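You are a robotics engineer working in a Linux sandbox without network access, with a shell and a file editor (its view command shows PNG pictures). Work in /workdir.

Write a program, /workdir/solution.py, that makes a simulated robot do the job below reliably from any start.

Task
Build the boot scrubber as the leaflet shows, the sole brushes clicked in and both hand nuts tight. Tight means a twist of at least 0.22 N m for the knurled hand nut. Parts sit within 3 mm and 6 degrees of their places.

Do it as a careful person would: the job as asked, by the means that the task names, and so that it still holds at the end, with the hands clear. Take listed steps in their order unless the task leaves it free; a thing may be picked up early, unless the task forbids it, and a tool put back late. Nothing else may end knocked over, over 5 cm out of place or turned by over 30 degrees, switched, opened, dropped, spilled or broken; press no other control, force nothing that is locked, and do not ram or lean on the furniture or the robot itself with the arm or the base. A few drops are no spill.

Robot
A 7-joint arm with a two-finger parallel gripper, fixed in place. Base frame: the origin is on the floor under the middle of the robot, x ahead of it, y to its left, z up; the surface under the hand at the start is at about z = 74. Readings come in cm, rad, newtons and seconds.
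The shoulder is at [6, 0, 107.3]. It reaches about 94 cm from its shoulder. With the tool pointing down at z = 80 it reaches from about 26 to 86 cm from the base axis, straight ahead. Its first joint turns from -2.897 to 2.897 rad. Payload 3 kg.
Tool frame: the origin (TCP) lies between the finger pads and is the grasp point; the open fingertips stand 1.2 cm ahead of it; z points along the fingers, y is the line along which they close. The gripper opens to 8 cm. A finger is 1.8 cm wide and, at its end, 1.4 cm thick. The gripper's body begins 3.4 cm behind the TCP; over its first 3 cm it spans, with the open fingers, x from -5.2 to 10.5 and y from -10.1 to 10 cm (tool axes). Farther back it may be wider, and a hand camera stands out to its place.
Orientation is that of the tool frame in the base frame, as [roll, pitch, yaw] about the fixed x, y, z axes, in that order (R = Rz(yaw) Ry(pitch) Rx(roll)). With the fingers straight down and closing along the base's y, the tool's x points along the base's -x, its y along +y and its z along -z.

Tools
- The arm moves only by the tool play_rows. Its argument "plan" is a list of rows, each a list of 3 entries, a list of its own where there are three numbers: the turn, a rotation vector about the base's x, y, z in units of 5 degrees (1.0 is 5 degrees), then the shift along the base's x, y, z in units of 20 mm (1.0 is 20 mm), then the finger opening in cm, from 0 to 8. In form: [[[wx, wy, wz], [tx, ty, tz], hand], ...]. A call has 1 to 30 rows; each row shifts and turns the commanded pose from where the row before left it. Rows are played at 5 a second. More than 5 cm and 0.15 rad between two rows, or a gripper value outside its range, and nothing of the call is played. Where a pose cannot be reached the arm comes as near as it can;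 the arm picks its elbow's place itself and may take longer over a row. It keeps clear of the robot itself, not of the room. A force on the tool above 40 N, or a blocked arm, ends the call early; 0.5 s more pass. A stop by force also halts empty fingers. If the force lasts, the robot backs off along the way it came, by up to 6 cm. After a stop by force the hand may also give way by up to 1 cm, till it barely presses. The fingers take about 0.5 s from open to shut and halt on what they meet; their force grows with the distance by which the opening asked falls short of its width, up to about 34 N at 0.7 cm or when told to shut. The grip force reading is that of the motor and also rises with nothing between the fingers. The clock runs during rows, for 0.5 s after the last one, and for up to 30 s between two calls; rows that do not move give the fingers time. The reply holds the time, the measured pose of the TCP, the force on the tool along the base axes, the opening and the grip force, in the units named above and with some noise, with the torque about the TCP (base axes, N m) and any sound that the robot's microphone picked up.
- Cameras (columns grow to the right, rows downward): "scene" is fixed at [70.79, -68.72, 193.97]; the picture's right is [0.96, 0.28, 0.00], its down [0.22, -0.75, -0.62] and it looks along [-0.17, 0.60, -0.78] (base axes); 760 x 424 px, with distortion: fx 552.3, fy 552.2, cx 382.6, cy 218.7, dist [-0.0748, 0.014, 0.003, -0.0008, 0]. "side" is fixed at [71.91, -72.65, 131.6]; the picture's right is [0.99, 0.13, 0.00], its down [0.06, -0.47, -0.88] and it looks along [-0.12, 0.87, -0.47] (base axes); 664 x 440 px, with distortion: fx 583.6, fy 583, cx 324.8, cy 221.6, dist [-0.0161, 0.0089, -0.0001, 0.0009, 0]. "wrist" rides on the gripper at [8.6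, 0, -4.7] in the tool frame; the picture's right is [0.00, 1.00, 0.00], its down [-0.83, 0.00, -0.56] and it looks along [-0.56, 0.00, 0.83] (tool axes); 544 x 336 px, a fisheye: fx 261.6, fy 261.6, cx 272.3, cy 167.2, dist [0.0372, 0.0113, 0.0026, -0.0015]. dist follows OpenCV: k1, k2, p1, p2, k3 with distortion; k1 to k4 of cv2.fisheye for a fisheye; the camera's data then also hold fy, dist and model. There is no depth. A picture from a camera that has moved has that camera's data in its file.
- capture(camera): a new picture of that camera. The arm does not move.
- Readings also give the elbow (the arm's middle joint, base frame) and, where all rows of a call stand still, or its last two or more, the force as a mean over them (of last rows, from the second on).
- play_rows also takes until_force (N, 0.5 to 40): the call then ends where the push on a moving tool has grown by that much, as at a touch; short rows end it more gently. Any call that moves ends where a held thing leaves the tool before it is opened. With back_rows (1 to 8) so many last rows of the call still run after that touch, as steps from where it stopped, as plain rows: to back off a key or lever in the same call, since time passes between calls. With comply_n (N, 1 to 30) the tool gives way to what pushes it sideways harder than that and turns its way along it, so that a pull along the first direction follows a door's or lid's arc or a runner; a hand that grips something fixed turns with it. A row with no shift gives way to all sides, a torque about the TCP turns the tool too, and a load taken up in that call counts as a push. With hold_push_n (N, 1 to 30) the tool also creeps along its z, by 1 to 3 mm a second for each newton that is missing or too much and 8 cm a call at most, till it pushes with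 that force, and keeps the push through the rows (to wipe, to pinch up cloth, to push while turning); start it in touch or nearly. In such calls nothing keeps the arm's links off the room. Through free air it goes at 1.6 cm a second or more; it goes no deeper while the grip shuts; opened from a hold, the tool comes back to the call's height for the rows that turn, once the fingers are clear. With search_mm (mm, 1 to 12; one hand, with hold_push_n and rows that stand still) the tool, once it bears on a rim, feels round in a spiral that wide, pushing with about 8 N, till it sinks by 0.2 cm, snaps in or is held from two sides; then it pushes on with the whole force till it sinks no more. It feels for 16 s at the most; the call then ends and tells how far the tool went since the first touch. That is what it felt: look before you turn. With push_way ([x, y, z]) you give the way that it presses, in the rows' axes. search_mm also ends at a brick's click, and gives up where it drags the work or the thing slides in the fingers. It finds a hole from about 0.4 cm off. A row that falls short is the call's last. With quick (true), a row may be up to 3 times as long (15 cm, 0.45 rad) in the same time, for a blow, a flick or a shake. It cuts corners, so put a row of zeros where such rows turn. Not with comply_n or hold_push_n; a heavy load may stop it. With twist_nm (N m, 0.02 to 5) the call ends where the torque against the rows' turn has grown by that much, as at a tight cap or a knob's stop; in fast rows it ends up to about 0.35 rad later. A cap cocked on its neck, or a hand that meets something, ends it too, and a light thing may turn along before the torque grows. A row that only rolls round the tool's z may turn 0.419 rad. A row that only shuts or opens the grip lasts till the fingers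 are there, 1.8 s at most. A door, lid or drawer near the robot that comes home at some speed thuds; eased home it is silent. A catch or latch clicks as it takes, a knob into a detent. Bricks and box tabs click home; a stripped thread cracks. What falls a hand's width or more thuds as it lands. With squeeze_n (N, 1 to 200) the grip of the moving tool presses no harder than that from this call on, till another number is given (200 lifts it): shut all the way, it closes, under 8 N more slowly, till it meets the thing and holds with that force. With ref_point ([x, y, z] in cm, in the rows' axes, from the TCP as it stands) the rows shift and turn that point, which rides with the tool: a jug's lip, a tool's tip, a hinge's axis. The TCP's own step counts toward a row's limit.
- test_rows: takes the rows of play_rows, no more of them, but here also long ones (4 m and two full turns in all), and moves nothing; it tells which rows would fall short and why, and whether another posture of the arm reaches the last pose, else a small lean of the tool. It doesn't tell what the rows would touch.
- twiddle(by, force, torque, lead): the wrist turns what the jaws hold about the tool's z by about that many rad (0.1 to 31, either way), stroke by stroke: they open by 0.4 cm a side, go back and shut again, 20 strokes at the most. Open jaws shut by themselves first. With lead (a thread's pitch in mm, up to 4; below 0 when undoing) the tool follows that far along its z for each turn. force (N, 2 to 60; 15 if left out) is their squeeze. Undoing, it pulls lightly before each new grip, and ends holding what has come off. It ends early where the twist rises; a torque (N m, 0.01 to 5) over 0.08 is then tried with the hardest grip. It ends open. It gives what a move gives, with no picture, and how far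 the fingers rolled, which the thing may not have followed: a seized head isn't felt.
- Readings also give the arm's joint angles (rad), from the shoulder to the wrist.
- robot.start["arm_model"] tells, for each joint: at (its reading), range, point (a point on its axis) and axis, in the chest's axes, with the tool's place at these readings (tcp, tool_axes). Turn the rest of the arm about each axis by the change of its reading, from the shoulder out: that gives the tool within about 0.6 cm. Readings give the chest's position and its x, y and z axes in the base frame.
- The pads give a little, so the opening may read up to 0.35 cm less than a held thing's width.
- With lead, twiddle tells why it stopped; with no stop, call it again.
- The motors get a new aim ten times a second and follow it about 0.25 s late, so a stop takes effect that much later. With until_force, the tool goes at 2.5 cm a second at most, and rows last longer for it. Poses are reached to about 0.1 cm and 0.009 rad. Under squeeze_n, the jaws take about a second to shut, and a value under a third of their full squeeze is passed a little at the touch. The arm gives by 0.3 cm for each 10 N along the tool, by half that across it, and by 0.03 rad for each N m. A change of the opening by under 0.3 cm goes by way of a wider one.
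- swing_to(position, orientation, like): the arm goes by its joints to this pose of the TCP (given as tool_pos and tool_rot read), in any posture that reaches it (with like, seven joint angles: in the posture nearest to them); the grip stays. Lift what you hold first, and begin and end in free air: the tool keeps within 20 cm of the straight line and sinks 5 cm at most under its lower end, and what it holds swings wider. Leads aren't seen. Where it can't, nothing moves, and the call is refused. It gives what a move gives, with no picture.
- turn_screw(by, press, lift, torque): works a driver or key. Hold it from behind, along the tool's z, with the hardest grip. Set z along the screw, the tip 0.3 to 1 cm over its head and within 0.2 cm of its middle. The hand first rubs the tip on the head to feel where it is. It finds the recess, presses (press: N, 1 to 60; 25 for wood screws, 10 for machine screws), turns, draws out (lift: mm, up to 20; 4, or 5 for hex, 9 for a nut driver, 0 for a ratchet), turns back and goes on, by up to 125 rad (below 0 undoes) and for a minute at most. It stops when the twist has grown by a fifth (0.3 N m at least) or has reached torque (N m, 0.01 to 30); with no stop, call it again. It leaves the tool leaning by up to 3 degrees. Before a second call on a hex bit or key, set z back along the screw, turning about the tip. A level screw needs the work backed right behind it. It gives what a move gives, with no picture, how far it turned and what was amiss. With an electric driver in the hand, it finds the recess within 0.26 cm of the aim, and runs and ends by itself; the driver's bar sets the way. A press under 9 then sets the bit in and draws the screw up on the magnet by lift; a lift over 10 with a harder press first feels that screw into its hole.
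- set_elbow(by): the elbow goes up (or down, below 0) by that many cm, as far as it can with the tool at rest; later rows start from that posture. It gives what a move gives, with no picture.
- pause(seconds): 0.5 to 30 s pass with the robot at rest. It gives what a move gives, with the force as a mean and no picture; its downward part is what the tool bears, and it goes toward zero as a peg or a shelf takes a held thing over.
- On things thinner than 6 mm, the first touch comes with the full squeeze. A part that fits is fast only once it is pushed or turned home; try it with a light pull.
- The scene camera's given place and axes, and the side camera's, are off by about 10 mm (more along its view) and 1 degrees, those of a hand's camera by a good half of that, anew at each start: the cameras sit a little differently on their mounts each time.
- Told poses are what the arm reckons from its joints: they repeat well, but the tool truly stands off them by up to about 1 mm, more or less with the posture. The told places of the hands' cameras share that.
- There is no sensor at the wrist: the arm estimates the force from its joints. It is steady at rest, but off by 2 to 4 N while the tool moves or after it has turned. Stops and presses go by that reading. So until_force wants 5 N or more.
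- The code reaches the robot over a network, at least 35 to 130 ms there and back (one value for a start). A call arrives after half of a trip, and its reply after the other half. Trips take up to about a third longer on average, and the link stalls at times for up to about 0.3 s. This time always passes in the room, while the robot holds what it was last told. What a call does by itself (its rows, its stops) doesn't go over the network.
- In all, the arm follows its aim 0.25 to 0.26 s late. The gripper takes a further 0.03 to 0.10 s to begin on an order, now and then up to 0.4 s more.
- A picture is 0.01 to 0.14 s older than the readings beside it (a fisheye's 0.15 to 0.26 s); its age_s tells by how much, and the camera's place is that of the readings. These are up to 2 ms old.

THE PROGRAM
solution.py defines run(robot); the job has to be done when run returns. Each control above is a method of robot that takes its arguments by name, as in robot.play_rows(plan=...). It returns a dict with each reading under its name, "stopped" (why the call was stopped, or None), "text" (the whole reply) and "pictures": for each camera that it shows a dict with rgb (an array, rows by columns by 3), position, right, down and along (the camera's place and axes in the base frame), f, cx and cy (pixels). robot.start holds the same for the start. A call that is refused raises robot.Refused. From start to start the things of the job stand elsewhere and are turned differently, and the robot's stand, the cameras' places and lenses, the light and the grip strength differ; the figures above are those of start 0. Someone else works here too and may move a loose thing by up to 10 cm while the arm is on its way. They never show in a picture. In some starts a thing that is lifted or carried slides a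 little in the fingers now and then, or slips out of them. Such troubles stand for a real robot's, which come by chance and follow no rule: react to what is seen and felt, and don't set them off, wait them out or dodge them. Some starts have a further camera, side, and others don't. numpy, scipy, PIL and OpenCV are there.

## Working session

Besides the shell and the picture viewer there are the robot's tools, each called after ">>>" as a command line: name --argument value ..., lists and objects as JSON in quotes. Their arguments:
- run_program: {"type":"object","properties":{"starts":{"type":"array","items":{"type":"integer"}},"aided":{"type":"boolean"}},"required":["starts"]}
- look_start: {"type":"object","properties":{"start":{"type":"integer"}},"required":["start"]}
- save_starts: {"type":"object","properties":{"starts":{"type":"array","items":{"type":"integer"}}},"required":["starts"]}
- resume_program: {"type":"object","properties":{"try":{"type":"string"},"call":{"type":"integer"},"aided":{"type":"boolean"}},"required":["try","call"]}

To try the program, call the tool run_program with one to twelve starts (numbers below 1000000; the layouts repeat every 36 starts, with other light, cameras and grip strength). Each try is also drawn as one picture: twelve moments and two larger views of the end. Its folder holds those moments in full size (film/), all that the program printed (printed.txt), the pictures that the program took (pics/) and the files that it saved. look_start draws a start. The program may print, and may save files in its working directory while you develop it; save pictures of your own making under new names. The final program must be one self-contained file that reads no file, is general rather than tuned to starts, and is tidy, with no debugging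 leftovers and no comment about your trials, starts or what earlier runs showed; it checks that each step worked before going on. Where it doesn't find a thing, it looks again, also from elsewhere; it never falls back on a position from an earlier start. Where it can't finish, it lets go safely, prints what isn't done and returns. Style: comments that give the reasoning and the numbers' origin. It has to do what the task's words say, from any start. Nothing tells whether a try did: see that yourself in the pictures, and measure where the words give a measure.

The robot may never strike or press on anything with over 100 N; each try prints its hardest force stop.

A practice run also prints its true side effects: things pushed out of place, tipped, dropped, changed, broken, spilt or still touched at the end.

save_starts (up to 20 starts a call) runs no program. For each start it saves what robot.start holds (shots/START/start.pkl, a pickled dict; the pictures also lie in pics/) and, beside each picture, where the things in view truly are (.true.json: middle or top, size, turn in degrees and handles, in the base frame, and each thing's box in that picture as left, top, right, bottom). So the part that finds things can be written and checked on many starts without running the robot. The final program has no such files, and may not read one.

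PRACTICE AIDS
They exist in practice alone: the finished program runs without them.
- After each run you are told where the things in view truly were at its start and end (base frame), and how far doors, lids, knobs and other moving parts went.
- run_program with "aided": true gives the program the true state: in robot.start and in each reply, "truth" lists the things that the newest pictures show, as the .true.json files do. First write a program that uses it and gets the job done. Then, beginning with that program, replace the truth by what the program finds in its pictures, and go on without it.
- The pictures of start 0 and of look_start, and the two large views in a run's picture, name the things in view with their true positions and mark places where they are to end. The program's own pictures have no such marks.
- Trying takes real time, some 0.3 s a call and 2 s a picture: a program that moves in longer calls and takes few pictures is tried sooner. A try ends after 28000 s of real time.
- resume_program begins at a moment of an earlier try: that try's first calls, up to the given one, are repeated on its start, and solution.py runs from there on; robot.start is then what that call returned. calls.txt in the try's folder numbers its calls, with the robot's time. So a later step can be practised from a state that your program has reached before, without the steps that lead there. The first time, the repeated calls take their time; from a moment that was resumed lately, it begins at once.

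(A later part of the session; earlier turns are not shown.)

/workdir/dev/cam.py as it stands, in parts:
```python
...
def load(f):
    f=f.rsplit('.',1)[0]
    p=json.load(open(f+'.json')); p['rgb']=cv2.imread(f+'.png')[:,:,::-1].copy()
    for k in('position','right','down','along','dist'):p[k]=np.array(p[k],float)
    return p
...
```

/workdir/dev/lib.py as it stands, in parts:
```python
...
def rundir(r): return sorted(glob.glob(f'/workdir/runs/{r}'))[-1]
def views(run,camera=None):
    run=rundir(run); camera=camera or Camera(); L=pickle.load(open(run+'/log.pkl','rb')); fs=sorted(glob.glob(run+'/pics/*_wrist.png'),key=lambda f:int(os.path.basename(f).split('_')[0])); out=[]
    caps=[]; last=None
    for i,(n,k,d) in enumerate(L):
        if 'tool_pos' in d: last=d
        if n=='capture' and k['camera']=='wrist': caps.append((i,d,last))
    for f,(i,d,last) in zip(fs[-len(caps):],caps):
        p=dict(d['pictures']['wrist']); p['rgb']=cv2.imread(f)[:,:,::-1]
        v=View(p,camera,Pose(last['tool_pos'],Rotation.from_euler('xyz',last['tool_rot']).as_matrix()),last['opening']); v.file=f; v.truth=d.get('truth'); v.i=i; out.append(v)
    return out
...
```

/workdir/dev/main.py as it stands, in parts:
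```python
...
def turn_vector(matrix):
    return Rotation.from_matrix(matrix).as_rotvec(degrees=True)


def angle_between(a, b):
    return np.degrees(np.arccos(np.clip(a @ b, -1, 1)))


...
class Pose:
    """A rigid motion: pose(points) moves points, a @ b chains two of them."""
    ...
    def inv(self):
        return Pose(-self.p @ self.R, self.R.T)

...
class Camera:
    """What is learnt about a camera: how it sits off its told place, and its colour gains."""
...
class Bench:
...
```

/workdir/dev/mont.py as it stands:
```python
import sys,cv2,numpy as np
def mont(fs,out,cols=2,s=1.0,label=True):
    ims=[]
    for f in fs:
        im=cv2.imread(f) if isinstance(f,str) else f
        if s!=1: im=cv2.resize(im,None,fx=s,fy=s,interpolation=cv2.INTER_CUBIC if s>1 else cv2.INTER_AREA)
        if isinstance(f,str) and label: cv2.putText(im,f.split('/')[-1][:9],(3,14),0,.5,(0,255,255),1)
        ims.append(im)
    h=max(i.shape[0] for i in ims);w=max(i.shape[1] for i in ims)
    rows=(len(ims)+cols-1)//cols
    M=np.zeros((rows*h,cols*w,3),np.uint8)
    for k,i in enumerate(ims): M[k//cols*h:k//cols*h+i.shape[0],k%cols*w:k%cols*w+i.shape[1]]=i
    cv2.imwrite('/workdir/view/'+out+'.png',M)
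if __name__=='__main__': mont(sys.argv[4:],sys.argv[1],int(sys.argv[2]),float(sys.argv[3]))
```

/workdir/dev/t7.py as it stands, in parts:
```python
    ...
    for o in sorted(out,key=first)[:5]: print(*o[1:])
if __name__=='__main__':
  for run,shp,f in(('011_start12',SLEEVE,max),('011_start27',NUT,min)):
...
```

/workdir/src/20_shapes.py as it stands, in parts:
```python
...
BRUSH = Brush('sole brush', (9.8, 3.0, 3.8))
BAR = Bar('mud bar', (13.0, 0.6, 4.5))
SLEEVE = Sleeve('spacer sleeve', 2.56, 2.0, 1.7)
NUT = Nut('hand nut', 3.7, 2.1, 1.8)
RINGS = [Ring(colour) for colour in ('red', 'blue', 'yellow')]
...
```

>>> run_program --starts '[15,27,9,23,12,3]' --aided true

```text
start 15: the program ran to its end; ended at 1082 s after 665 calls; force stops 0; side effects: none; picture: runs/013_start15/film.png
truly, at the start (base frame, cm): spacer sleeve middle [42.4, -31.7, 75.0], turned -145.0 degrees; bristle ring middle [51.6, 43.9, 75.8], turned -120.0 degrees; bristle ring middle [64.5, 30.5, 75.8], turned 79.0 degrees; bristle ring middle [36.7, 41.9, 75.8], turned 149.0 degrees; spacer sleeve middle [68.1, 12.0, 75.0], turned 162.0 degrees; bristle ring middle [52.1, 33.4, 75.8], turned 8.0 degrees; bristle ring middle [43.6, 55.1, 75.2], turned -87.0 degrees; bristle ring middle [32.7, 27.2, 75.5], turned -46.0 degrees; mud bar middle [38.0, -18.0, 76.8], turned -90.0 degrees; sole brush middle [79.3, -22.2, 75.9], turned -49.0 degrees; sole brush middle [62.0, -29.5, 76.5], turned -87.0 degrees; sole brush middle [51.2, -32.6, 75.9], turned 173.0 degrees; sole brush middle [63.0, -12.5, 76.5], turned 77.0 degrees; knurled hand nut middle [52.3, -16.8, 75.6], turned -114.0 degrees; knurled hand nut middle [30.6, 13.3, 75.0], turned 36.0 degrees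; boot scrubber plate middle [50.5, 9.0, 80.3], turned -90.0 degrees
truly, at the end (base frame, cm): spacer sleeve middle [52.8, 18.3, 76.4], turned -63.0 degrees; bristle ring middle [52.8, 18.4, 78.6], turned -134.0 degrees; bristle ring middle [52.8, 18.3, 81.0], turned 78.0 degrees; bristle ring middle [52.8, 18.3, 83.3], turned 134.0 degrees; spacer sleeve middle [53.0, 0.8, 76.4], turned -171.0 degrees; bristle ring middle [53.1, 0.8, 78.6], turned -3.0 degrees; bristle ring middle [53.0, 0.8, 81.0], turned -133.0 degrees; bristle ring middle [53.0, 0.8, 83.3], turned -106.0 degrees; mud bar middle [38.0, -17.9, 76.8], turned -90.0 degrees; sole brush middle [61.6, 9.6, 77.3], turned -89.0 degrees; sole brush middle [50.2, 9.5, 77.3], turned -89.0 degrees; sole brush middle [44.5, 9.4, 77.3], turned -89.0 degrees; sole brush middle [55.9, 9.6, 77.3], turned 91.0 degrees; knurled hand nut middle [52.8, 18.3, 85.6], turned 136.0 degrees; knurled hand nut middle [52.6, 17.8, 87.7], turned -122.0 degrees; polishing cloth middle [65.5, 62.9, 75.8], its own corners [[59.1, 66.8, 74.3], [64.0, 59.0, 74.3], [73.2, 52.2, 74.3], [62.4, 69.0, 76.8]], 36% lying open
Trouble with the spacer sleeve: it came down on the post's top.
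Trouble with the blue ring: it is not where it was seen.
Trouble with the hand nut: it does not get tight.
Trouble with the hand nut: it does not get tight.
Trouble with the hand nut: it is not where it was seen.
Stopped: the hand nut could not be fitted.
real 2162 cpu 51

start 27: the program ran to its end; ended at 351 s after 245 calls; force stops 0; side effects: bs blue0 is still touched; picture: runs/013_start27/film.png
truly, at the start (base frame, cm): spacer sleeve middle [64.4, 2.3, 75.0], turned -95.0 degrees; bristle ring middle [30.0, 54.9, 75.5], turned -71.0 degrees; bristle ring middle [53.6, 32.3, 75.8], turned 90.0 degrees; bristle ring middle [42.0, 57.9, 75.2], turned 52.0 degrees; spacer sleeve middle [42.3, -9.1, 75.6], turned 50.0 degrees; bristle ring middle [64.3, 37.1, 75.2], turned -10.0 degrees; bristle ring middle [47.1, 46.6, 75.8], turned 62.0 degrees; bristle ring middle [31.4, 42.0, 75.8], turned -108.0 degrees; mud bar middle [33.0, -13.0, 76.8], turned -90.0 degrees; sole brush middle [59.6, -18.5, 76.5], turned -86.0 degrees; sole brush middle [51.5, -20.8, 76.5], turned -118.0 degrees; sole brush middle [40.0, -28.2, 75.9], turned 4.0 degrees; sole brush middle [38.9, -18.0, 76.5], turned -90.0 degrees; knurled hand nut middle [61.9, -8.5, 75.6], turned -143.0 degrees; knurled hand nut middle [27.1, -8.7, 75.0], turned -93.0 degrees; boot scrubber plate middle [45.5, 14.0, 80.3], turned -90.0 degrees
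truly, at the end (base frame, cm): spacer sleeve middle [48.0, 22.8, 76.4], turned -41.0 degrees; bristle ring middle [48.0, 5.2, 78.6], turned -134.0 degrees; bristle ring middle [47.5, 5.4, 90.2], turned 60.0 degrees; bristle ring middle [42.0, 57.9, 75.2], turned 52.0 degrees; spacer sleeve middle [48.0, 5.2, 76.4], turned 76.0 degrees; bristle ring middle [48.0, 22.8, 78.6], turned -9.0 degrees; bristle ring middle [48.0, 22.8, 81.0], turned 45.0 degrees; bristle ring middle [31.4, 42.0, 75.8], turned -108.0 degrees; mud bar middle [33.0, -13.0, 76.8], turned -90.0 degrees; sole brush middle [50.9, 14.0, 77.3], turned -90.0 degrees; sole brush middle [56.6, 14.0, 77.3], turned -90.0 degrees; sole brush middle [45.2, 14.0, 77.3], turned 90.0 degrees; sole brush middle [39.5, 14.0, 77.3], turned -90.0 degrees; knurled hand nut middle [61.9, -8.5, 75.6], turned -143.0 degrees; knurled hand nut middle [27.1, -8.7, 75.0], turned -93.0 degrees; boot scrubber plate middle [45.5, 14.0, 80.3], turned -90.0 degrees
Trouble with the spacer sleeve: it came down on the post's top.
Trouble with the spacer sleeve: it came down on the post's top.
Trouble with the red ring: it came down on the post's top.
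Trouble with the red ring: it came down on the post's top.
Trouble with the blue ring: it came down on the post's top.
Trouble with the blue ring: it came down on the post's top.
Trouble with the blue ring: it came down on the post's top.
Stopped: the blue ring could not be fitted.
real 514 cpu 42

start 9: the program ran to its end; ended at 144 s after 99 calls; force stops 0; side effects: bs sole1 is still touched; picture: runs/013_start9/film.png
truly, at the start (base frame, cm): spacer sleeve middle [58.4, -6.1, 75.0], turned 83.0 degrees; bristle ring middle [32.1, 55.2, 75.8], turned 20.0 degrees; bristle ring middle [25.3, 49.1, 75.8], turned -59.0 degrees; bristle ring middle [19.4, 35.4, 75.6], turned 78.0 degrees; spacer sleeve middle [70.5, 0.1, 75.6], turned 106.0 degrees; bristle ring middle [33.2, 38.7, 75.8], turned 95.0 degrees; bristle ring middle [43.4, 56.7, 75.8], turned -147.0 degrees; bristle ring middle [27.8, 27.7, 75.6], turned -66.0 degrees; mud bar middle [64.3, -3.5, 76.8], turned -45.0 degrees; sole brush middle [86.5, 15.3, 76.3], turned 160.0 degrees; sole brush middle [95.1, 6.0, 75.9], turned -136.0 degrees; sole brush middle [73.3, 20.1, 76.5], turned -144.0 degrees; sole brush middle [78.8, 5.0, 76.5], turned -56.0 degrees; knurled hand nut middle [62.7, 4.7, 75.6], turned 40.0 degrees; knurled hand nut middle [79.9, -8.4, 75.0], turned 130.0 degrees; polishing cloth middle [26.6, 73.2, 75.8], its own corners [[19.3, 71.4, 74.3], [28.3, 69.3, 74.3], [39.6, 71.0, 74.3], [20.1, 75.2, 76.8]], 36% lying open
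truly, at the end (base frame, cm): spacer sleeve middle [58.4, -6.1, 75.0], turned 83.0 degrees; bristle ring middle [32.1, 55.2, 75.8], turned 20.0 degrees; bristle ring middle [25.3, 49.1, 75.8], turned -59.0 degrees; bristle ring middle [19.4, 35.4, 75.6], turned 78.0 degrees; spacer sleeve middle [70.5, 0.1, 75.6], turned 106.0 degrees; bristle ring middle [33.2, 38.7, 75.8], turned 95.0 degrees; bristle ring middle [43.4, 56.7, 75.8], turned -147.0 degrees; bristle ring middle [27.8, 27.7, 75.6], turned -66.0 degrees; mud bar middle [64.3, -3.5, 76.8], turned -45.0 degrees; sole brush middle [53.9, 24.2, 77.3], turned 135.0 degrees; sole brush middle [50.0, 20.1, 92.0], turned -45.0 degrees; sole brush middle [61.9, 32.2, 77.3], turned -45.0 degrees; sole brush middle [57.9, 28.2, 77.3], turned -45.0 degrees; knurled hand nut middle [62.7, 4.7, 75.6], turned 40.0 degrees; knurled hand nut middle [79.9, -8.4, 75.0], turned 130.0 degrees; boot scrubber plate middle [54.1, 24.4, 80.3], turned -45.0 degrees
The sole brush is gripped anew: it is held too slanted to pass between its neighbours.
Stopped: there is no way for the hand to get there.
real 203 cpu 12

start 23: the program ran to its end; ended at 183 s after 120 calls; force stops 0; side effects: none; picture: runs/013_start23/film.png
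truly, at the start (base frame, cm): spacer sleeve middle [72.3, 32.1, 75.6], turned -46.0 degrees; bristle ring middle [32.0, 49.6, 75.8], turned 97.0 degrees; bristle ring middle [39.7, 57.3, 75.8], turned -155.0 degrees; bristle ring middle [15.3, 51.5, 75.8], turned 180.0 degrees; spacer sleeve middle [77.4, 33.7, 75.0], turned 112.0 degrees; bristle ring middle [37.7, 70.6, 75.6], turned -176.0 degrees; bristle ring middle [21.8, 69.1, 75.2], turned -12.0 degrees; bristle ring middle [23.3, 37.7, 75.5], turned -162.0 degrees; mud bar middle [60.8, 7.1, 76.8], turned -45.0 degrees; sole brush middle [81.9, 15.8, 76.5], turned 102.0 degrees; sole brush middle [88.3, 26.7, 75.9], turned -66.0 degrees; sole brush middle [45.2, 15.1, 75.9], turned -44.0 degrees; sole brush middle [77.4, 8.3, 76.5], turned -65.0 degrees; knurled hand nut middle [68.6, 21.8, 75.6], turned -131.0 degrees; knurled hand nut middle [55.2, 16.1, 75.6], turned -13.0 degrees; boot scrubber plate middle [50.6, 35.0, 80.3], turned -45.0 degrees
truly, at the end (base frame, cm): spacer sleeve middle [72.3, 32.1, 75.6], turned -47.0 degrees; bristle ring middle [32.0, 49.6, 75.8], turned 97.0 degrees; bristle ring middle [39.7, 57.3, 75.8], turned -155.0 degrees; bristle ring middle [15.3, 51.5, 75.8], turned 180.0 degrees; spacer sleeve middle [77.4, 33.7, 75.0], turned 112.0 degrees; bristle ring middle [37.7, 70.6, 75.6], turned -176.0 degrees; bristle ring middle [21.8, 69.1, 75.2], turned -12.0 degrees; bristle ring middle [23.3, 37.7, 75.5], turned -162.0 degrees; mud bar middle [60.8, 7.1, 76.8], turned -45.0 degrees; sole brush middle [54.4, 38.8, 77.3], turned 135.0 degrees; sole brush middle [90.1, 27.4, 75.9], turned -66.0 degrees; sole brush middle [58.4, 42.9, 77.3], turned -45.0 degrees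; sole brush middle [50.3, 34.8, 77.3], turned -45.0 degrees; knurled hand nut middle [68.6, 21.8, 75.6], turned -131.0 degrees; knurled hand nut middle [55.2, 16.1, 75.6], turned -13.0 degrees; boot scrubber plate middle [50.6, 35.0, 80.3], turned -45.0 degrees
Trouble with the sole brush: the fingers closed to 2.5 cm.
Trouble with the sole brush: the fingers cannot get at one.
Trouble with the sole brush: the fingers cannot get at one.
Stopped: the sole brush could not be fitted.
real 259 cpu 23

start 12: the program ran to its end; ended at 1124 s after 675 calls; force stops 4, the hardest at 40 N; side effects: none; picture: runs/013_start12/film.png
truly, at the start (base frame, cm): spacer sleeve middle [65.4, -4.1, 75.0], turned -86.0 degrees; bristle ring middle [45.1, 26.7, 75.8], turned 31.0 degrees; bristle ring middle [56.1, 12.4, 75.8], turned 54.0 degrees; bristle ring middle [29.4, 26.5, 75.6], turned 105.0 degrees; spacer sleeve middle [79.2, -37.4, 75.0], turned -26.0 degrees; bristle ring middle [41.9, 12.2, 75.8], turned -168.0 degrees; bristle ring middle [56.6, 22.0, 75.8], turned -40.0 degrees; bristle ring middle [28.5, 6.9, 75.6], turned 36.0 degrees; mud bar middle [33.0, -38.0, 76.8], turned -90.0 degrees; sole brush middle [58.4, -49.2, 76.5], turned 104.0 degrees; sole brush middle [47.5, -47.5, 76.5], turned -12.0 degrees; sole brush middle [30.1, -47.5, 76.5], turned -176.0 degrees; sole brush middle [38.9, -43.0, 76.5], turned -90.0 degrees; knurled hand nut middle [57.5, -36.1, 75.6], turned -101.0 degrees; knurled hand nut middle [30.9, -26.8, 75.6], turned 107.0 degrees; boot scrubber plate middle [45.5, -11.0, 80.3], turned -90.0 degrees
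truly, at the end (base frame, cm): spacer sleeve middle [48.1, -1.8, 76.4], turned -5.0 degrees; bristle ring middle [48.2, -19.4, 78.6], turned -46.0 degrees; bristle ring middle [48.2, -1.8, 81.0], turned 22.0 degrees; bristle ring middle [48.1, -1.8, 83.3], turned 45.0 degrees; spacer sleeve middle [48.2, -19.4, 76.4], turned -22.0 degrees; bristle ring middle [48.1, -1.8, 78.6], turned 163.0 degrees; bristle ring middle [48.2, -19.4, 81.0], turned -101.0 degrees; bristle ring middle [48.2, -19.4, 83.3], turned -31.0 degrees; mud bar middle [33.1, -38.1, 76.8], turned -90.0 degrees; sole brush middle [51.1, -10.6, 77.3], turned 90.0 degrees; sole brush middle [56.8, -10.6, 77.3], turned 90.0 degrees; sole brush middle [45.4, -10.6, 77.3], turned -90.0 degrees; sole brush middle [39.7, -10.6, 77.3], turned -90.0 degrees; knurled hand nut middle [48.1, -2.2, 87.7], turned 151.0 degrees; knurled hand nut middle [48.2, -1.8, 85.6], turned 160.0 degrees; grey tray middle [84.0, 39.0, 75.2], turned -90.0 degrees
The sole brush is gripped anew: it is held too slanted to pass between its neighbours.
The spacer sleeve is gripped anew: it could only be reached askew.
Trouble with the blue ring: it came down on the post's top.
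Trouble with the hand nut: it does not get tight.
Trouble with the hand nut: it does not get tight.
Trouble with the hand nut: it is not where it was seen.
Stopped: the hand nut could not be fitted.
real 2180 cpu 62

start 3: the program ran to its end; ended at 1004 s after 584 calls; force stops 2, the hardest at 40 N; side effects: none; picture: runs/013_start3/film.png
truly, at the start (base frame, cm): spacer sleeve middle [68.2, -46.8, 75.0], turned -43.0 degrees; bristle ring middle [46.1, -3.4, 75.8], turned 39.0 degrees; bristle ring middle [61.8, -3.3, 75.6], turned -139.0 degrees; bristle ring middle [30.7, 24.1, 75.2], turned -77.0 degrees; spacer sleeve middle [35.2, -36.5, 75.6], turned 111.0 degrees; bristle ring middle [47.9, 26.4, 75.2], turned 129.0 degrees; bristle ring middle [52.4, 15.3, 75.8], turned -166.0 degrees; bristle ring middle [36.7, 7.2, 75.8], turned -96.0 degrees; mud bar middle [33.0, -48.0, 76.8], turned -90.0 degrees; sole brush middle [59.8, -37.1, 76.5], turned 173.0 degrees; sole brush middle [51.3, -53.0, 76.5], turned -90.0 degrees; sole brush middle [45.1, -53.0, 76.5], turned -90.0 degrees; sole brush middle [38.9, -53.0, 76.5], turned -90.0 degrees; knurled hand nut middle [59.5, -61.7, 75.0], turned -174.0 degrees; knurled hand nut middle [46.7, -36.9, 75.6], turned -9.0 degrees; boot scrubber plate middle [45.5, -21.0, 80.3], turned -90.0 degrees
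truly, at the end (base frame, cm): spacer sleeve middle [47.9, -12.3, 76.4], turned -31.0 degrees; bristle ring middle [47.9, -29.8, 78.6], turned -5.0 degrees; bristle ring middle [47.9, -29.8, 81.0], turned -171.0 degrees; bristle ring middle [47.9, -29.8, 83.3], turned -163.0 degrees; spacer sleeve middle [47.9, -29.8, 76.4], turned 130.0 degrees; bristle ring middle [47.8, -12.2, 78.6], turned 58.0 degrees; bristle ring middle [47.8, -12.2, 81.0], turned 136.0 degrees; bristle ring middle [47.8, -12.2, 83.3], turned -111.0 degrees; mud bar middle [32.9, -48.3, 76.8], turned -90.0 degrees; sole brush middle [56.5, -21.0, 77.3], turned 90.0 degrees; sole brush middle [45.1, -21.0, 77.3], turned -90.0 degrees; sole brush middle [39.4, -21.1, 77.3], turned -89.0 degrees; sole brush middle [50.8, -21.0, 77.3], turned -90.0 degrees; knurled hand nut middle [47.8, -12.2, 85.6], turned 166.0 degrees; knurled hand nut middle [48.2, -25.0, 77.3], turned -89.0 degrees; boot scrubber plate middle [45.4, -21.0, 80.3], turned -90.0 degrees
Trouble with the sole brush: it came down on the pocket's rim.
Trouble with the red ring: it came down on the post's top.
Trouble with the red ring: it came down on the post's top.
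Trouble with the red ring: it came down on the post's top.
Trouble with the yellow ring: it came down on the post's top.
Trouble with the hand nut: it does not get tight.
The hand nut is gripped anew: it is held too slanted to be turned.
Trouble with the hand nut: it does not get tight.
Stopped: the hand nut could not be fitted.
real 1861 cpu 155
```

```bash
cd /workdir/dev; cat > nt.py <<'EOF'
from lib import *
import sys
def P(d): return Pose(d['p'],d['R'])
def notes(run): return pickle.load(open(rundir(run)+'/notes.pkl','rb'))
def log(run): return pickle.load(open(rundir(run)+'/log.pkl','rb'))
SH={s.name:s for s in[BRUSH,BAR,SLEEVE,NUT,*RINGS]}
def six(p): return f'{p.p}{turn_vector(p.R).round(1)}'
def f(x):
    if isinstance(x,dict): return six(P(x))
    if isinstance(x,float): return f'{x:.2f}'
    if isinstance(x,np.ndarray) and abs(x).max()>2: return str(x.round(1))
    return str(x)
def loaded(run):
    n=[n for _,n in notes(run) if n[0]=='survey'][0]; c=Camera(); c.mount=P(n[4]); c.gains=n[5]; B=Bench(P(n[1])); B.board=P(n[2]); B.leaflet=P(n[3])
    return views(run,c),B
if __name__=='__main__':
    kinds=sys.argv[2].split(','); lo,hi=map(int,sys.argv[3:5]) if len(sys.argv)>3 else (0,9999)
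    for i,n in notes(sys.argv[1]):
        if n[0] in kinds and lo<=i<=hi:
            if n[0] in('held','close'): s=f'{n[0]} {n[1][-6:]} {n[2]:.2f} '+six(P(n[3]).inv@P(n[4]))
            elif n[0]=='grip': T=P(n[4]); s=f'grip {n[1][-6:]} {n[2]:.1f} tilt {angle_between(P(n[3]).axis,Z):.0f} lean {angle_between(T.axis,-Z):.0f} {T.p.round(1)}'
            elif n[0]=='stock': s=f'stock {n[1]} '+' '.join(f"{m:.2f}{p[1]['p'][:2].round()}" for m,p in n[2])
            else: s=' '.join(map(f,n))
            print(i,re.sub(r' +',' ',s))
EOF
python3 nt.py 013_start27 survey,plate,held,lower,press; python3 nt.py 013_start15 started,stroke 0 400
```

```text
Traceback (most recent call last):
  File "/workdir/dev/nt.py", line 1, in <module>
    from lib import *
  File "/workdir/dev/lib.py", line 1, in <module>
    from main import *
  File "/workdir/dev/main.py", line 21, in <module>
    from scipy.ndimage import gaussian_filter1d, grey_opening, maximum_filter
  File "/workdir/dev/nt.py", line 6, in <module>
    SH={s.name:s for s in[BRUSH,BAR,SLEEVE,NUT,*RINGS]}
                          ^^^^^
NameError: name 'BRUSH' is not defined
Traceback (most recent call last):
  File "/workdir/dev/nt.py", line 1, in <module>
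    from lib import *
  File "/workdir/dev/lib.py", line 1, in <module>
    from main import *
  File "/workdir/dev/main.py", line 21, in <module>
    from scipy.ndimage import gaussian_filter1d, grey_opening, maximum_filter
  File "/workdir/dev/nt.py", line 6, in <module>
    SH={s.name:s for s in[BRUSH,BAR,SLEEVE,NUT,*RINGS]}
                          ^^^^^
NameError: name 'BRUSH' is not defined
```

```bash
cd /workdir/dev && mv nt.py notes.py 2>/dev/null; rm -f __pycache__/nt*; ls; wc -l ../src/*; cat notes.py
```

```text
base0.py
build.sh
cal0.py
cal1.py
cal2.py
cam.py
fake.py
leaf.py
leaf2.py
lib.py
main.py
meas.py
mont.py
notes.py
ov.py
ov2.py
pr.sh
t1.py
t2.py
t3.py
t4.py
t5.py
t6.py
t7.py
t8.py
t9.py
tail_log.py
tail_survey.py
tail_x.py
x15.npy
  125 ../src/00_head.py
    4 ../src/05_dev.py
  124 ../src/10_view.py
  234 ../src/20_shapes.py
  116 ../src/30_fit.py
   91 ../src/40_find.py
  138 ../src/50_arm.py
  123 ../src/60_bench.py
  384 ../src/70_job.py
 1339 total
from lib import *
import sys
def P(d): return Pose(d['p'],d['R'])
def notes(run): return pickle.load(open(rundir(run)+'/notes.pkl','rb'))
def log(run): return pickle.load(open(rundir(run)+'/log.pkl','rb'))
SH={s.name:s for s in[BRUSH,BAR,SLEEVE,NUT,*RINGS]}
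def six(p): return f'{p.p}{turn_vector(p.R).round(1)}'
def f(x):
    if isinstance(x,dict): return six(P(x))
    if isinstance(x,float): return f'{x:.2f}'
    if isinstance(x,np.ndarray) and abs(x).max()>2: return str(x.round(1))
    return str(x)
def loaded(run):
    n=[n for _,n in notes(run) if n[0]=='survey'][0]; c=Camera(); c.mount=P(n[4]); c.gains=n[5]; B=Bench(P(n[1])); B.board=P(n[2]); B.leaflet=P(n[3])
    return views(run,c),B
if __name__=='__main__':
    kinds=sys.argv[2].split(','); lo,hi=map(int,sys.argv[3:5]) if len(sys.argv)>3 else (0,9999)
    for i,n in notes(sys.argv[1]):
        if n[0] in kinds and lo<=i<=hi:
            if n[0] in('held','close'): s=f'{n[0]} {n[1][-6:]} {n[2]:.2f} '+six(P(n[3]).inv@P(n[4]))
            elif n[0]=='grip': T=P(n[4]); s=f'grip {n[1][-6:]} {n[2]:.1f} tilt {angle_between(P(n[3]).axis,Z):.0f} lean {angle_between(T.axis,-Z):.0f} {T.p.round(1)}'
            elif n[0]=='stock': s=f'stock {n[1]} '+' '.join(f"{m:.2f}{p[1]['p'][:2].round()}" for m,p in n[2])
            else: s=' '.join(map(f,n))
            print(i,re.sub(r' +',' ',s))
```

```bash
cd /workdir && cat src/00_head.py src/05_dev.py src/10_view.py src/20_shapes.py
```

```text
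"""Builds the boot scrubber as its leaflet shows.

The leaflet's steps: (1) the plate, (2) four sole brushes into their pockets, (3) a spacer sleeve
on each post, (4-6) a red, a blue and a yellow bristle ring on each post, (7) the hand nuts,
collar down, (8) the mud bar into its slots.

All measuring is done by fitting the edges of simple models to the wrist camera's pictures. The
camera's mount is first calibrated on the plate. Each part is measured where it lies, again in
the fingers together with the plate, and is checked in its place before the next is fetched.

Lengths are in cm, angles in degrees, forces in N unless said otherwise. The kit's sizes were
measured in close pictures of the wrist camera; the hand's are from the robot's description.
"""
import itertools
import re
from collections import namedtuple
from functools import cached_property

import cv2
import numpy as np
from scipy.ndimage import gaussian_filter1d, grey_opening, maximum_filter
from scipy.optimize import least_squares
from scipy.spatial.transform import Rotation

X, Y, Z = np.eye(3)
BENCH_Z = 74.0
SHOULDER = np.array([6.0, 0.0, 107.3])
DOWN = np.diag([-1.0, 1.0, -1.0])  # the tool's axes with the fingers straight down

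# The plate's frame: origin under its middle, x along the bench, y from the mud bar to the back.
PLATE_TOP = 0.8
POCKET_YS = (11.0, 5.33, -0.33, -6.0)
POSTS = ((-8.8, 2.5), (8.8, 2.5))
POST_TOP = 11.4
POST_SHOULDER = 9.5   # here the 1.2 cm post narrows, by a cone, to its 0.8 cm thread
SLOT_Y = -11.5
SLOT_TOP = 3.0
LABEL = (-9.2, -7.5)  # the white maker's label tells the plate's front from its back


class Failed(Exception):
    """A step did not work; the text says what was seen or felt."""


class Regrip(Failed):
    """The part is safe in the fingers, but can't be fitted as it is held."""


# ---------------------------------------------------------------------------------------------
# Geometry
# ---------------------------------------------------------------------------------------------

def first(entry):
    return entry[0]


def unit(v):
    return v / np.maximum(np.linalg.norm(v, axis=-1, keepdims=True), 1e-9)


def turn(vector):
    """The rotation matrix of a rotation vector given in degrees."""
    return Rotation.from_rotvec(vector, degrees=True).as_matrix()


def turn_vector(matrix):
    return Rotation.from_matrix(matrix).as_rotvec(degrees=True)


def angle_between(a, b):
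    return np.degrees(np.arccos(np.clip(a @ b, -1, 1)))


def swing(a, b):
    """The shortest rotation vector that takes the direction a to b."""
    axis = np.cross(a, b)
    return unit(axis if axis.any() else X) * angle_between(a, b)


def heading(v):
    return np.degrees(np.arctan2(v[1], v[0]))


def grid(*axes):
    return np.stack(np.meshgrid(*axes, indexing='ij'), -1).reshape(-1, len(axes)).astype(float)


def span(low, high, step):
    """Evenly spaced numbers from low to high, both included, at most step apart."""
    return np.linspace(low, high, int(np.ceil((high - low) / step - 1e-9)) + 1)


class Pose:
    """A rigid motion: pose(points) moves points, a @ b chains two of them."""

    def __init__(self, p=(0, 0, 0), R=np.eye(3)):
        self.p, self.R = np.array(p, float), R

    def __call__(self, points):
        return np.asarray(points, float) @ self.R.T + self.p

    def __matmul__(self, other):
        return Pose(self(other.p), self.R @ other.R)

    @property
    def inv(self):
        return Pose(-self.p @ self.R, self.R.T)

    @property
    def axis(self):
        return self.R[:, 2]

    def shifted(self, by):
        return Pose(self.p + by, self.R)

    def nudged(self, six):
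        """Shifted by six[:3] and turned by six[3:], both in its own axes."""
        return self @ Pose(six[:3], turn(six[3:6]))

    def gap(self, other):
        """How far, and by what angle, another pose is from this one."""
        return (np.linalg.norm(other.p - self.p),
                np.linalg.norm(turn_vector(other.R @ self.R.T)))


NOTES = []
def note(*a): NOTES.append(a)


# ---------------------------------------------------------------------------------------------
# Pictures
# ---------------------------------------------------------------------------------------------

BOARD_COLOUR = np.array([1.0, 0.83, 0.62])  # the parts board in neutral light; the white balance


def ramp(value, zero, one):
    return np.clip((value - zero) / (one - zero), 0, 1)


# Each feature is higher on its thing than beside it, by about 1 at a clear edge. They use log
# ratios of the channels (gr: green to red, bg: blue to green), which brightness doesn't change.
FEATURES = {
    'bright': lambda light, gr, bg: 3 * light,
    'dark': lambda light, gr, bg: -3 * light,
    'steel': lambda light, gr, bg: 3 * (light - np.hypot(gr, bg)),
    'grey': lambda light, gr, bg: -3 * light - 2 * np.hypot(gr, bg),
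    'green': lambda light, gr, bg: ramp(gr, -0.1, 0.2) * ramp(bg, -0.03, -0.13),
    'board': lambda light, gr, bg: ramp(gr, 0.0, -0.1) * ramp(bg, -0.08, -0.22),
    'red': lambda light, gr, bg: ramp(gr, -0.4, -0.75) * ramp(bg, -0.7, -0.35),
    'blue': lambda light, gr, bg: ramp(bg, 0.15, 0.45),
    'yellow': lambda light, gr, bg: ramp(gr, -0.45, -0.32) * ramp(bg, -0.55, -0.95),
    'brown': lambda light, gr, bg: ramp(gr + bg, -0.65, -1.05) * ramp(gr, -0.2, -0.3),
    'black': lambda light, gr, bg: ramp(grey_opening(light, 7), -0.4, -0.9),  # gaps between tufts filled
}


def finger_boxes(opening):
    """The finger tips and their stems, which lean outward, as (low, high) in the tool frame."""
    boxes = []
    for side in (-1, 1):
        for thick, near, far in ((1.4, -0.9, 1.2), (2.1, -1.8, -0.9), (2.9, -3.4, -1.8)):
            ys = sorted((side * opening / 2, side * (opening / 2 + thick)))
            boxes.append(((-0.9, ys[0], near), (0.9, ys[1], far)))
    return boxes


class Camera:
    """What is learnt about a camera: how it sits off its told place, and its colour gains."""

    def __init__(self):
        self.mount = Pose()
        self.gains = np.ones(3)


class View:
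    """One picture with its camera's geometry."""

    def __init__(self, picture, camera, tool=None, opening=None):
        self.picture, self.camera, self.tool, self.opening = picture, camera, tool, opening
        axes = np.column_stack([picture['right'], picture['down'], picture['along']])
        self.told = Pose(picture['position'], Rotation.from_matrix(axes).as_matrix())
        self.rgb = np.asarray(picture['rgb'], np.float32)
        self.cache = {}

    @property
    def pose(self):
        return self.told @ self.camera.mount

    def project(self, points):
        """Pixels of base-frame points, by OpenCV's fisheye or radial model."""
        lens, k = self.picture, self.picture.get('dist', np.zeros(5))
        x, y, z = np.moveaxis(self.pose.inv(points), -1, 0)
        if lens.get('model') == 'fisheye':
            r = np.maximum(np.hypot(x, y), 1e-9)
            t = np.minimum(np.arctan2(r, z), 1.6)
            s = t * t
            scale = t * (1 + s * (k[0] + s * (k[1] + s * (k[2] + s * k[3])))) / r
            u, v = x * scale, y * scale
        else:
            # Far outside the picture the polynomial folds back, so such points are held out there.
            z = np.maximum(z, np.hypot(x, y) / 1.5 + 1e-9)
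            x, y = x / z, y / z
            s = x * x + y * y
            scale = 1 + s * (k[0] + s * (k[1] + s * k[4]))
            u = x * scale + 2 * k[2] * x * y + k[3] * (s + 2 * x * x)
            v = y * scale + k[2] * (s + 2 * y * y) + 2 * k[3] * x * y
        return np.stack([u * lens['f'] + lens['cx'], v * lens.get('fy', lens['f']) + lens['cy']], -1)

    def layer(self, name):
        """A feature's image, or 'clear': 1 where neither the fingers nor the lens rim hide."""
        if name not in self.cache:
            if name == 'clear':
                self.cache[name] = self.clear_part()
            else:
                # The 6 grey levels keep the grain of dark pixels out of the ratios.
                rgb = cv2.GaussianBlur(self.rgb, (0, 0), 0.7) * self.camera.gains + 6
                r, g, b = np.moveaxis(np.log(rgb), -1, 0)
                light = np.log(rgb.mean(-1))
                self.cache[name] = FEATURES[name](light - np.median(light), g - r, b - g)
            self.cache[name] = self.cache[name].astype(np.float32)
        return self.cache[name]

    def clear_part(self):
        rows, columns = self.rgb.shape[:2]
        mask = np.zeros((rows, columns), np.uint8)
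        mask[1:-1, 1:-1] = 1
        if self.tool is not None:
            v, u = np.mgrid[:rows, :columns]
            mask[np.hypot(u - columns / 2, v - rows / 2) > 0.55 * columns] = 0  # black corners
            palm = [((0, y, -3.6), (2.6, y + 2, -3.4)) for y in range(-10, 10, 2)]
            for low, high in finger_boxes(self.opening) + palm:
                corners = self.project(self.tool(grid(*zip(low, high)))).round().astype(np.int32)
                cv2.fillConvexPoly(mask, cv2.convexHull(corners), 0)
        return cv2.erode(mask, np.ones((7, 7), np.uint8))

    def sample(self, name, pixels):
        """Values of 'rgb' or of a layer at the pixels, interpolated."""
        image = self.rgb if name == 'rgb' else self.layer(name)
        flat = pixels.reshape(-1, 2).astype(np.float32)
        padded = np.concatenate([flat, np.zeros((1024 - len(flat) % 1024, 2), np.float32)])
        values = cv2.remap(image, padded.reshape(-1, 1024, 2), None, cv2.INTER_LINEAR,
                           borderMode=cv2.BORDER_REPLICATE)
        values = values.reshape((-1,) + image.shape[2:])[:len(flat)]
        return values.reshape(pixels.shape[:-1] + image.shape[2:])

    def at(self, name, points):
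        return self.sample(name, self.project(points))

    def shows(self, point):
        return self.at('clear', point) > 0.5


# ---------------------------------------------------------------------------------------------
# Models of the things. Each has its origin in the middle of its underside and z up.
# ---------------------------------------------------------------------------------------------

# Points on an edge with their outward normals. The feature is higher inside the edge (None: it
# may be either way). A ragged edge, as of bristles, strays from the points by about `slack`.
Edge = namedtuple('Edge', 'feature points normals slack', defaults=[0.0])


def across_sight(points, tangents, outward, eye):
    """Normals of an edge that are square to the line of sight and point outward."""
    normals = unit(np.cross(tangents, points - eye))
    return normals * np.sign((normals * outward).sum(-1, keepdims=True))


def box_outline(low, high, rounding, eye, step):
    """The silhouette of a box with rounded edges: where a face that is seen meets a hidden one."""
    bounds = np.array([low, high], float) + [[rounding], [-rounding]]
    seen = [eye < bounds[0] - rounding, eye > bounds[1] + rounding]
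    points, normals = [np.zeros((0, 3))], [np.zeros((0, 3))]
    for along, i, j in itertools.product(range(3), (0, 1), (0, 1)):
        a, b = (along + 1) % 3, (along + 2) % 3
        if seen[i][a] != seen[j][b]:
            ticks = span(*bounds[:, along], step)
            line, outward = np.zeros((len(ticks) - 1, 3)), np.zeros(3)
            line[:, along] = (ticks[1:] + ticks[:-1]) / 2
            line[:, [a, b]] = bounds[i, a], bounds[j, b]
            outward[[a, b]] = i - 0.5, j - 0.5
            normals.append(across_sight(line, np.eye(3)[along], outward, eye))
            points.append(line + rounding * normals[-1])
    return np.concatenate(points), np.concatenate(normals)


def box_skin(low, high, step):
    """Points all over a box's surface."""
    points = grid(*(span(a, b, step) for a, b in zip(low, high)))
    return points[(np.isclose(points, low) | np.isclose(points, high)).any(1)]


SPOKES = np.array([turn(Z * angle) @ X for angle in range(5, 360, 10)])


def circle(radius, height, eye, chosen=slice(None)):
    spokes = SPOKES[chosen]
    points = radius * spokes + height * Z
    return points, across_sight(points, np.cross(Z, spokes), spokes, eye)


def cylinder_outline(radius, low, high, eye):
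    side_seen = SPOKES @ eye > radius
    pieces = [circle(radius, low, eye, side_seen != (eye[2] < low)),
              circle(radius, high, eye, side_seen != (eye[2] > high))]
    if side_seen.any():
        half = np.degrees(np.arccos(radius / np.hypot(*eye[:2])))
        for angle in (heading(eye) - half, heading(eye) + half):
            spoke, heights = turn(Z * angle) @ X, np.linspace(low, high, 7)[1:-1, None]
            pieces.append((radius * spoke + heights * Z, np.tile(spoke, (5, 1))))
    return tuple(map(np.concatenate, zip(*pieces)))


def beside_cylinder(points, eye, radius, low, high):
    """Which lines of sight through the points pass by a cylinder on the z axis."""
    lines = points[:, None] + unit(points - eye)[:, None] * span(-3, 3, 0.2)[:, None]
    inside = (np.hypot(lines[..., 0], lines[..., 1]) < radius) & (low < lines[..., 2]) & (lines[..., 2] < high)
    return ~inside.any(1)


# A way to hold a part: the tool's pose in the part's frame, how much it is to be avoided, and
# whether the pads lie flat on the part.
Grip = namedtuple('Grip', 'pose cost square')
PITCHES = (-20, -10, 0, 10, 20, 30, 38, 46)  # about the closing line; above 0 the camera goes up


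def pitched(place, pitch, cost=0.0, roll=0, skew=0):
    """A camera that hangs low sees little of the part's top, so that way costs twice as much."""
    pose = Pose(place, turn(Z * skew) @ turn(X * roll) @ turn(Y * pitch) @ DOWN)
    square = roll == skew == 0
    return Grip(pose, cost + max(pitch, -2 * pitch) / 20 + 3 * (not square) + (abs(roll) + abs(skew)) / 10, square)


class Shape:
    """edges(eye) are what tells the thing in a picture from that point; details help to fit it.

    Loose parts also have: level, the height of their outline as seen from above; probe, about half
    the width of their narrowest patch of colour; yaws, the turns in which they look different;
    spins, the turns that leave them as they are; tilts, by which they may lean on a step.
    """

    least_merit = 0.4

    def __init__(self, name, size):
        self.name, self.size = name, np.array(size, float)
        self.low, self.high = self.size * [-0.5, -0.5, 0], self.size * [0.5, 0.5, 1]
        self.width, self.height, self.middle = size[1], size[2], size[2] / 2 * Z

    def details(self, eye):
        return []

    @cached_property
    def skin(self):
        return box_skin(self.low, self.high, 0.8)

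    def covers(self, pose, points, margin=0.0):
        return (abs(pose.inv(points)[..., :2]) < self.size[:2] / 2 + margin).all(-1)


class Slab(Shape):
    def __init__(self, name, size, feature, rounding, step):
        super().__init__(name, size)
        self.feature, self.rounding, self.step = feature, rounding, step

    def edges(self, eye):
        return [Edge(self.feature, *box_outline(self.low, self.high, self.rounding, eye, self.step))]


class Round(Shape):
    """A part that goes on a post."""
    yaws, spins = (0,), range(0, 360, 15)

    def __init__(self, name, diameter, height, grip_height):
        super().__init__(name, (diameter, diameter, height))
        self.radius = diameter / 2
        self.grips = [pitched((grip_height + rise) * Z, pitch, rise, roll)
                      for pitch in PITCHES for rise in (0, 0.3, 0.6) for roll in (0, -14, 14)]

    @cached_property
    def skin(self):
        return np.concatenate([self.radius * share * SPOKES[::2] + z * Z
                               for share in (0.35, 0.7, 1) for z in span(0, self.height, 1.2)])

    def end_circle(self, feature, radius, eye):
        return Edge(feature, *circle(radius, self.height * (eye[2] > self.height / 2), eye))


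class Sleeve(Round):
    """Polished steel: its end shines, its side mirrors the bench."""
    level, probe, tilts = 2.0, 0.28, (14, 19, 24, 30)

    def edges(self, eye):
        return [self.end_circle('steel', self.radius, eye), self.end_circle('dark', 0.63, eye)]

    def details(self, eye):
        return [Edge(None, *cylinder_outline(self.radius, 0, self.height, eye), 0.04)]


class Ring(Round):
    """A flat hub in a wheel of bristles."""
    level, probe, tilts = 1.5, 0.6, (6, 9, 12)

    def __init__(self, colour):
        super().__init__(colour + ' ring', 5.8, 2.4, 2.0)
        self.colour = colour

    def edges(self, eye):
        return [Edge(self.colour, *cylinder_outline(2.8, 0.2, self.height - 0.2, eye), 0.15)]

    def details(self, eye):
        return [self.end_circle('bright', 1.5, eye), self.end_circle('dark', 0.68, eye)]


class Nut(Round):
    """A knurled head on a narrower collar."""
    level, probe, tilts = 1.6, 0.4, (12, 19, 26, 33, 40, 48)
    head, collar = (1.82, 0.8, 2.1), (1.2, 0.0, 0.8)

    def edges(self, eye):
        edges = []
        for piece, other in itertools.permutations((self.head, self.collar)):
            points, normals = cylinder_outline(*piece, eye)
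            outer = beside_cylinder(points, eye, *other)
            edges.append(Edge('grey', points[outer], normals[outer], 0.04))
        return edges

    def details(self, eye):
        return [self.end_circle('dark', 0.42, eye)]

    @cached_property
    def skin(self):
        return np.concatenate([radius * share * SPOKES[::2] + z * Z for share in (0.35, 0.7, 1)
                               for radius, *ends in (self.head, self.collar) for z in ends])


class Brush(Shape):
    """A wooden block with black bristles."""
    level, probe, yaws, spins, tilts = 2.2, 0.5, range(0, 180, 10), (0, 180), (4, 7, 11, 15, 21)
    block = 1.6
    # The fingertips take the wood 0.9 above its foot, clear of the pocket's rim. The rolled and
    # skewed grips only serve to fetch a brush in from the edge of the arm's reach.
    grips = [pitched((along, 0, 2.1 + rise), pitch, abs(along) / 3 + 2 * rise, roll, skew)
             for along in (-3, -1.5, 0, 1.5, 3) for rise in (0, 0.4, 0.9) for pitch in PITCHES
             for roll, skew in ((0, 0), (-14, 0), (14, 0), (-26, 0), (26, 0), (0, -20), (0, 20))]

    def edges(self, eye):
        points, normals = box_outline(self.low, [*self.high[:2], self.block], 0.15, eye, 0.4)
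        bare = points[:, 2] < self.block - 0.3
        tufts, outward = box_outline([-4.5, -1.15, self.block], [4.5, 1.15, 3.55], 0, eye, 0.7)
        return [Edge('brown', points[bare], normals[bare]), Edge('black', tufts, outward, 0.25)]


class Bar(Shape):
    """Polished steel: its upper edge shines, its faces mirror the bench."""
    level, probe, yaws, spins, tilts = 4.5, 0.27, range(0, 180, 3), (0, 180), ()
    grips = [pitched(3.7 * Z, pitch) for pitch in PITCHES[:5]]

    def edges(self, eye):
        return [Edge('steel', *box_outline([*self.low[:2], self.height], self.high, 0, eye, 0.3))]

    def details(self, eye):
        return [Edge(None, *box_outline(self.low, self.high, 0, eye, 0.3), 0.04)]


PLATE = Slab('plate', (24, 27, PLATE_TOP), 'green', 0.2, 0.6)
BOARD = Slab('parts board', (78, 30, 0.6), 'board', 0.15, 1.5)
LEAFLET = Slab('leaflet', (42, 29.7, 0.2), 'bright', 0.0, 2.5)  # A3, leaning back by 30 degrees
BRUSH = Brush('sole brush', (9.8, 3.0, 3.8))
BAR = Bar('mud bar', (13.0, 0.6, 4.5))
SLEEVE = Sleeve('spacer sleeve', 2.56, 2.0, 1.7)
NUT = Nut('hand nut', 3.7, 2.1, 1.8)
RINGS = [Ring(colour) for colour in ('red', 'blue', 'yellow')]


def leaflet_steps():
    """Each part with its seat in the plate's frame, in the leaflet's order."""
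    steps = [(BRUSH, Pose((0, y, PLATE_TOP))) for y in POCKET_YS]
    height = PLATE_TOP
    for shape in [SLEEVE, *RINGS, NUT]:
        steps += [(shape, Pose((*post, height))) for post in POSTS]
        height += shape.height
    return steps + [(BAR, Pose((0, SLOT_Y, PLATE_TOP)))]


STEPS = leaflet_steps()
```

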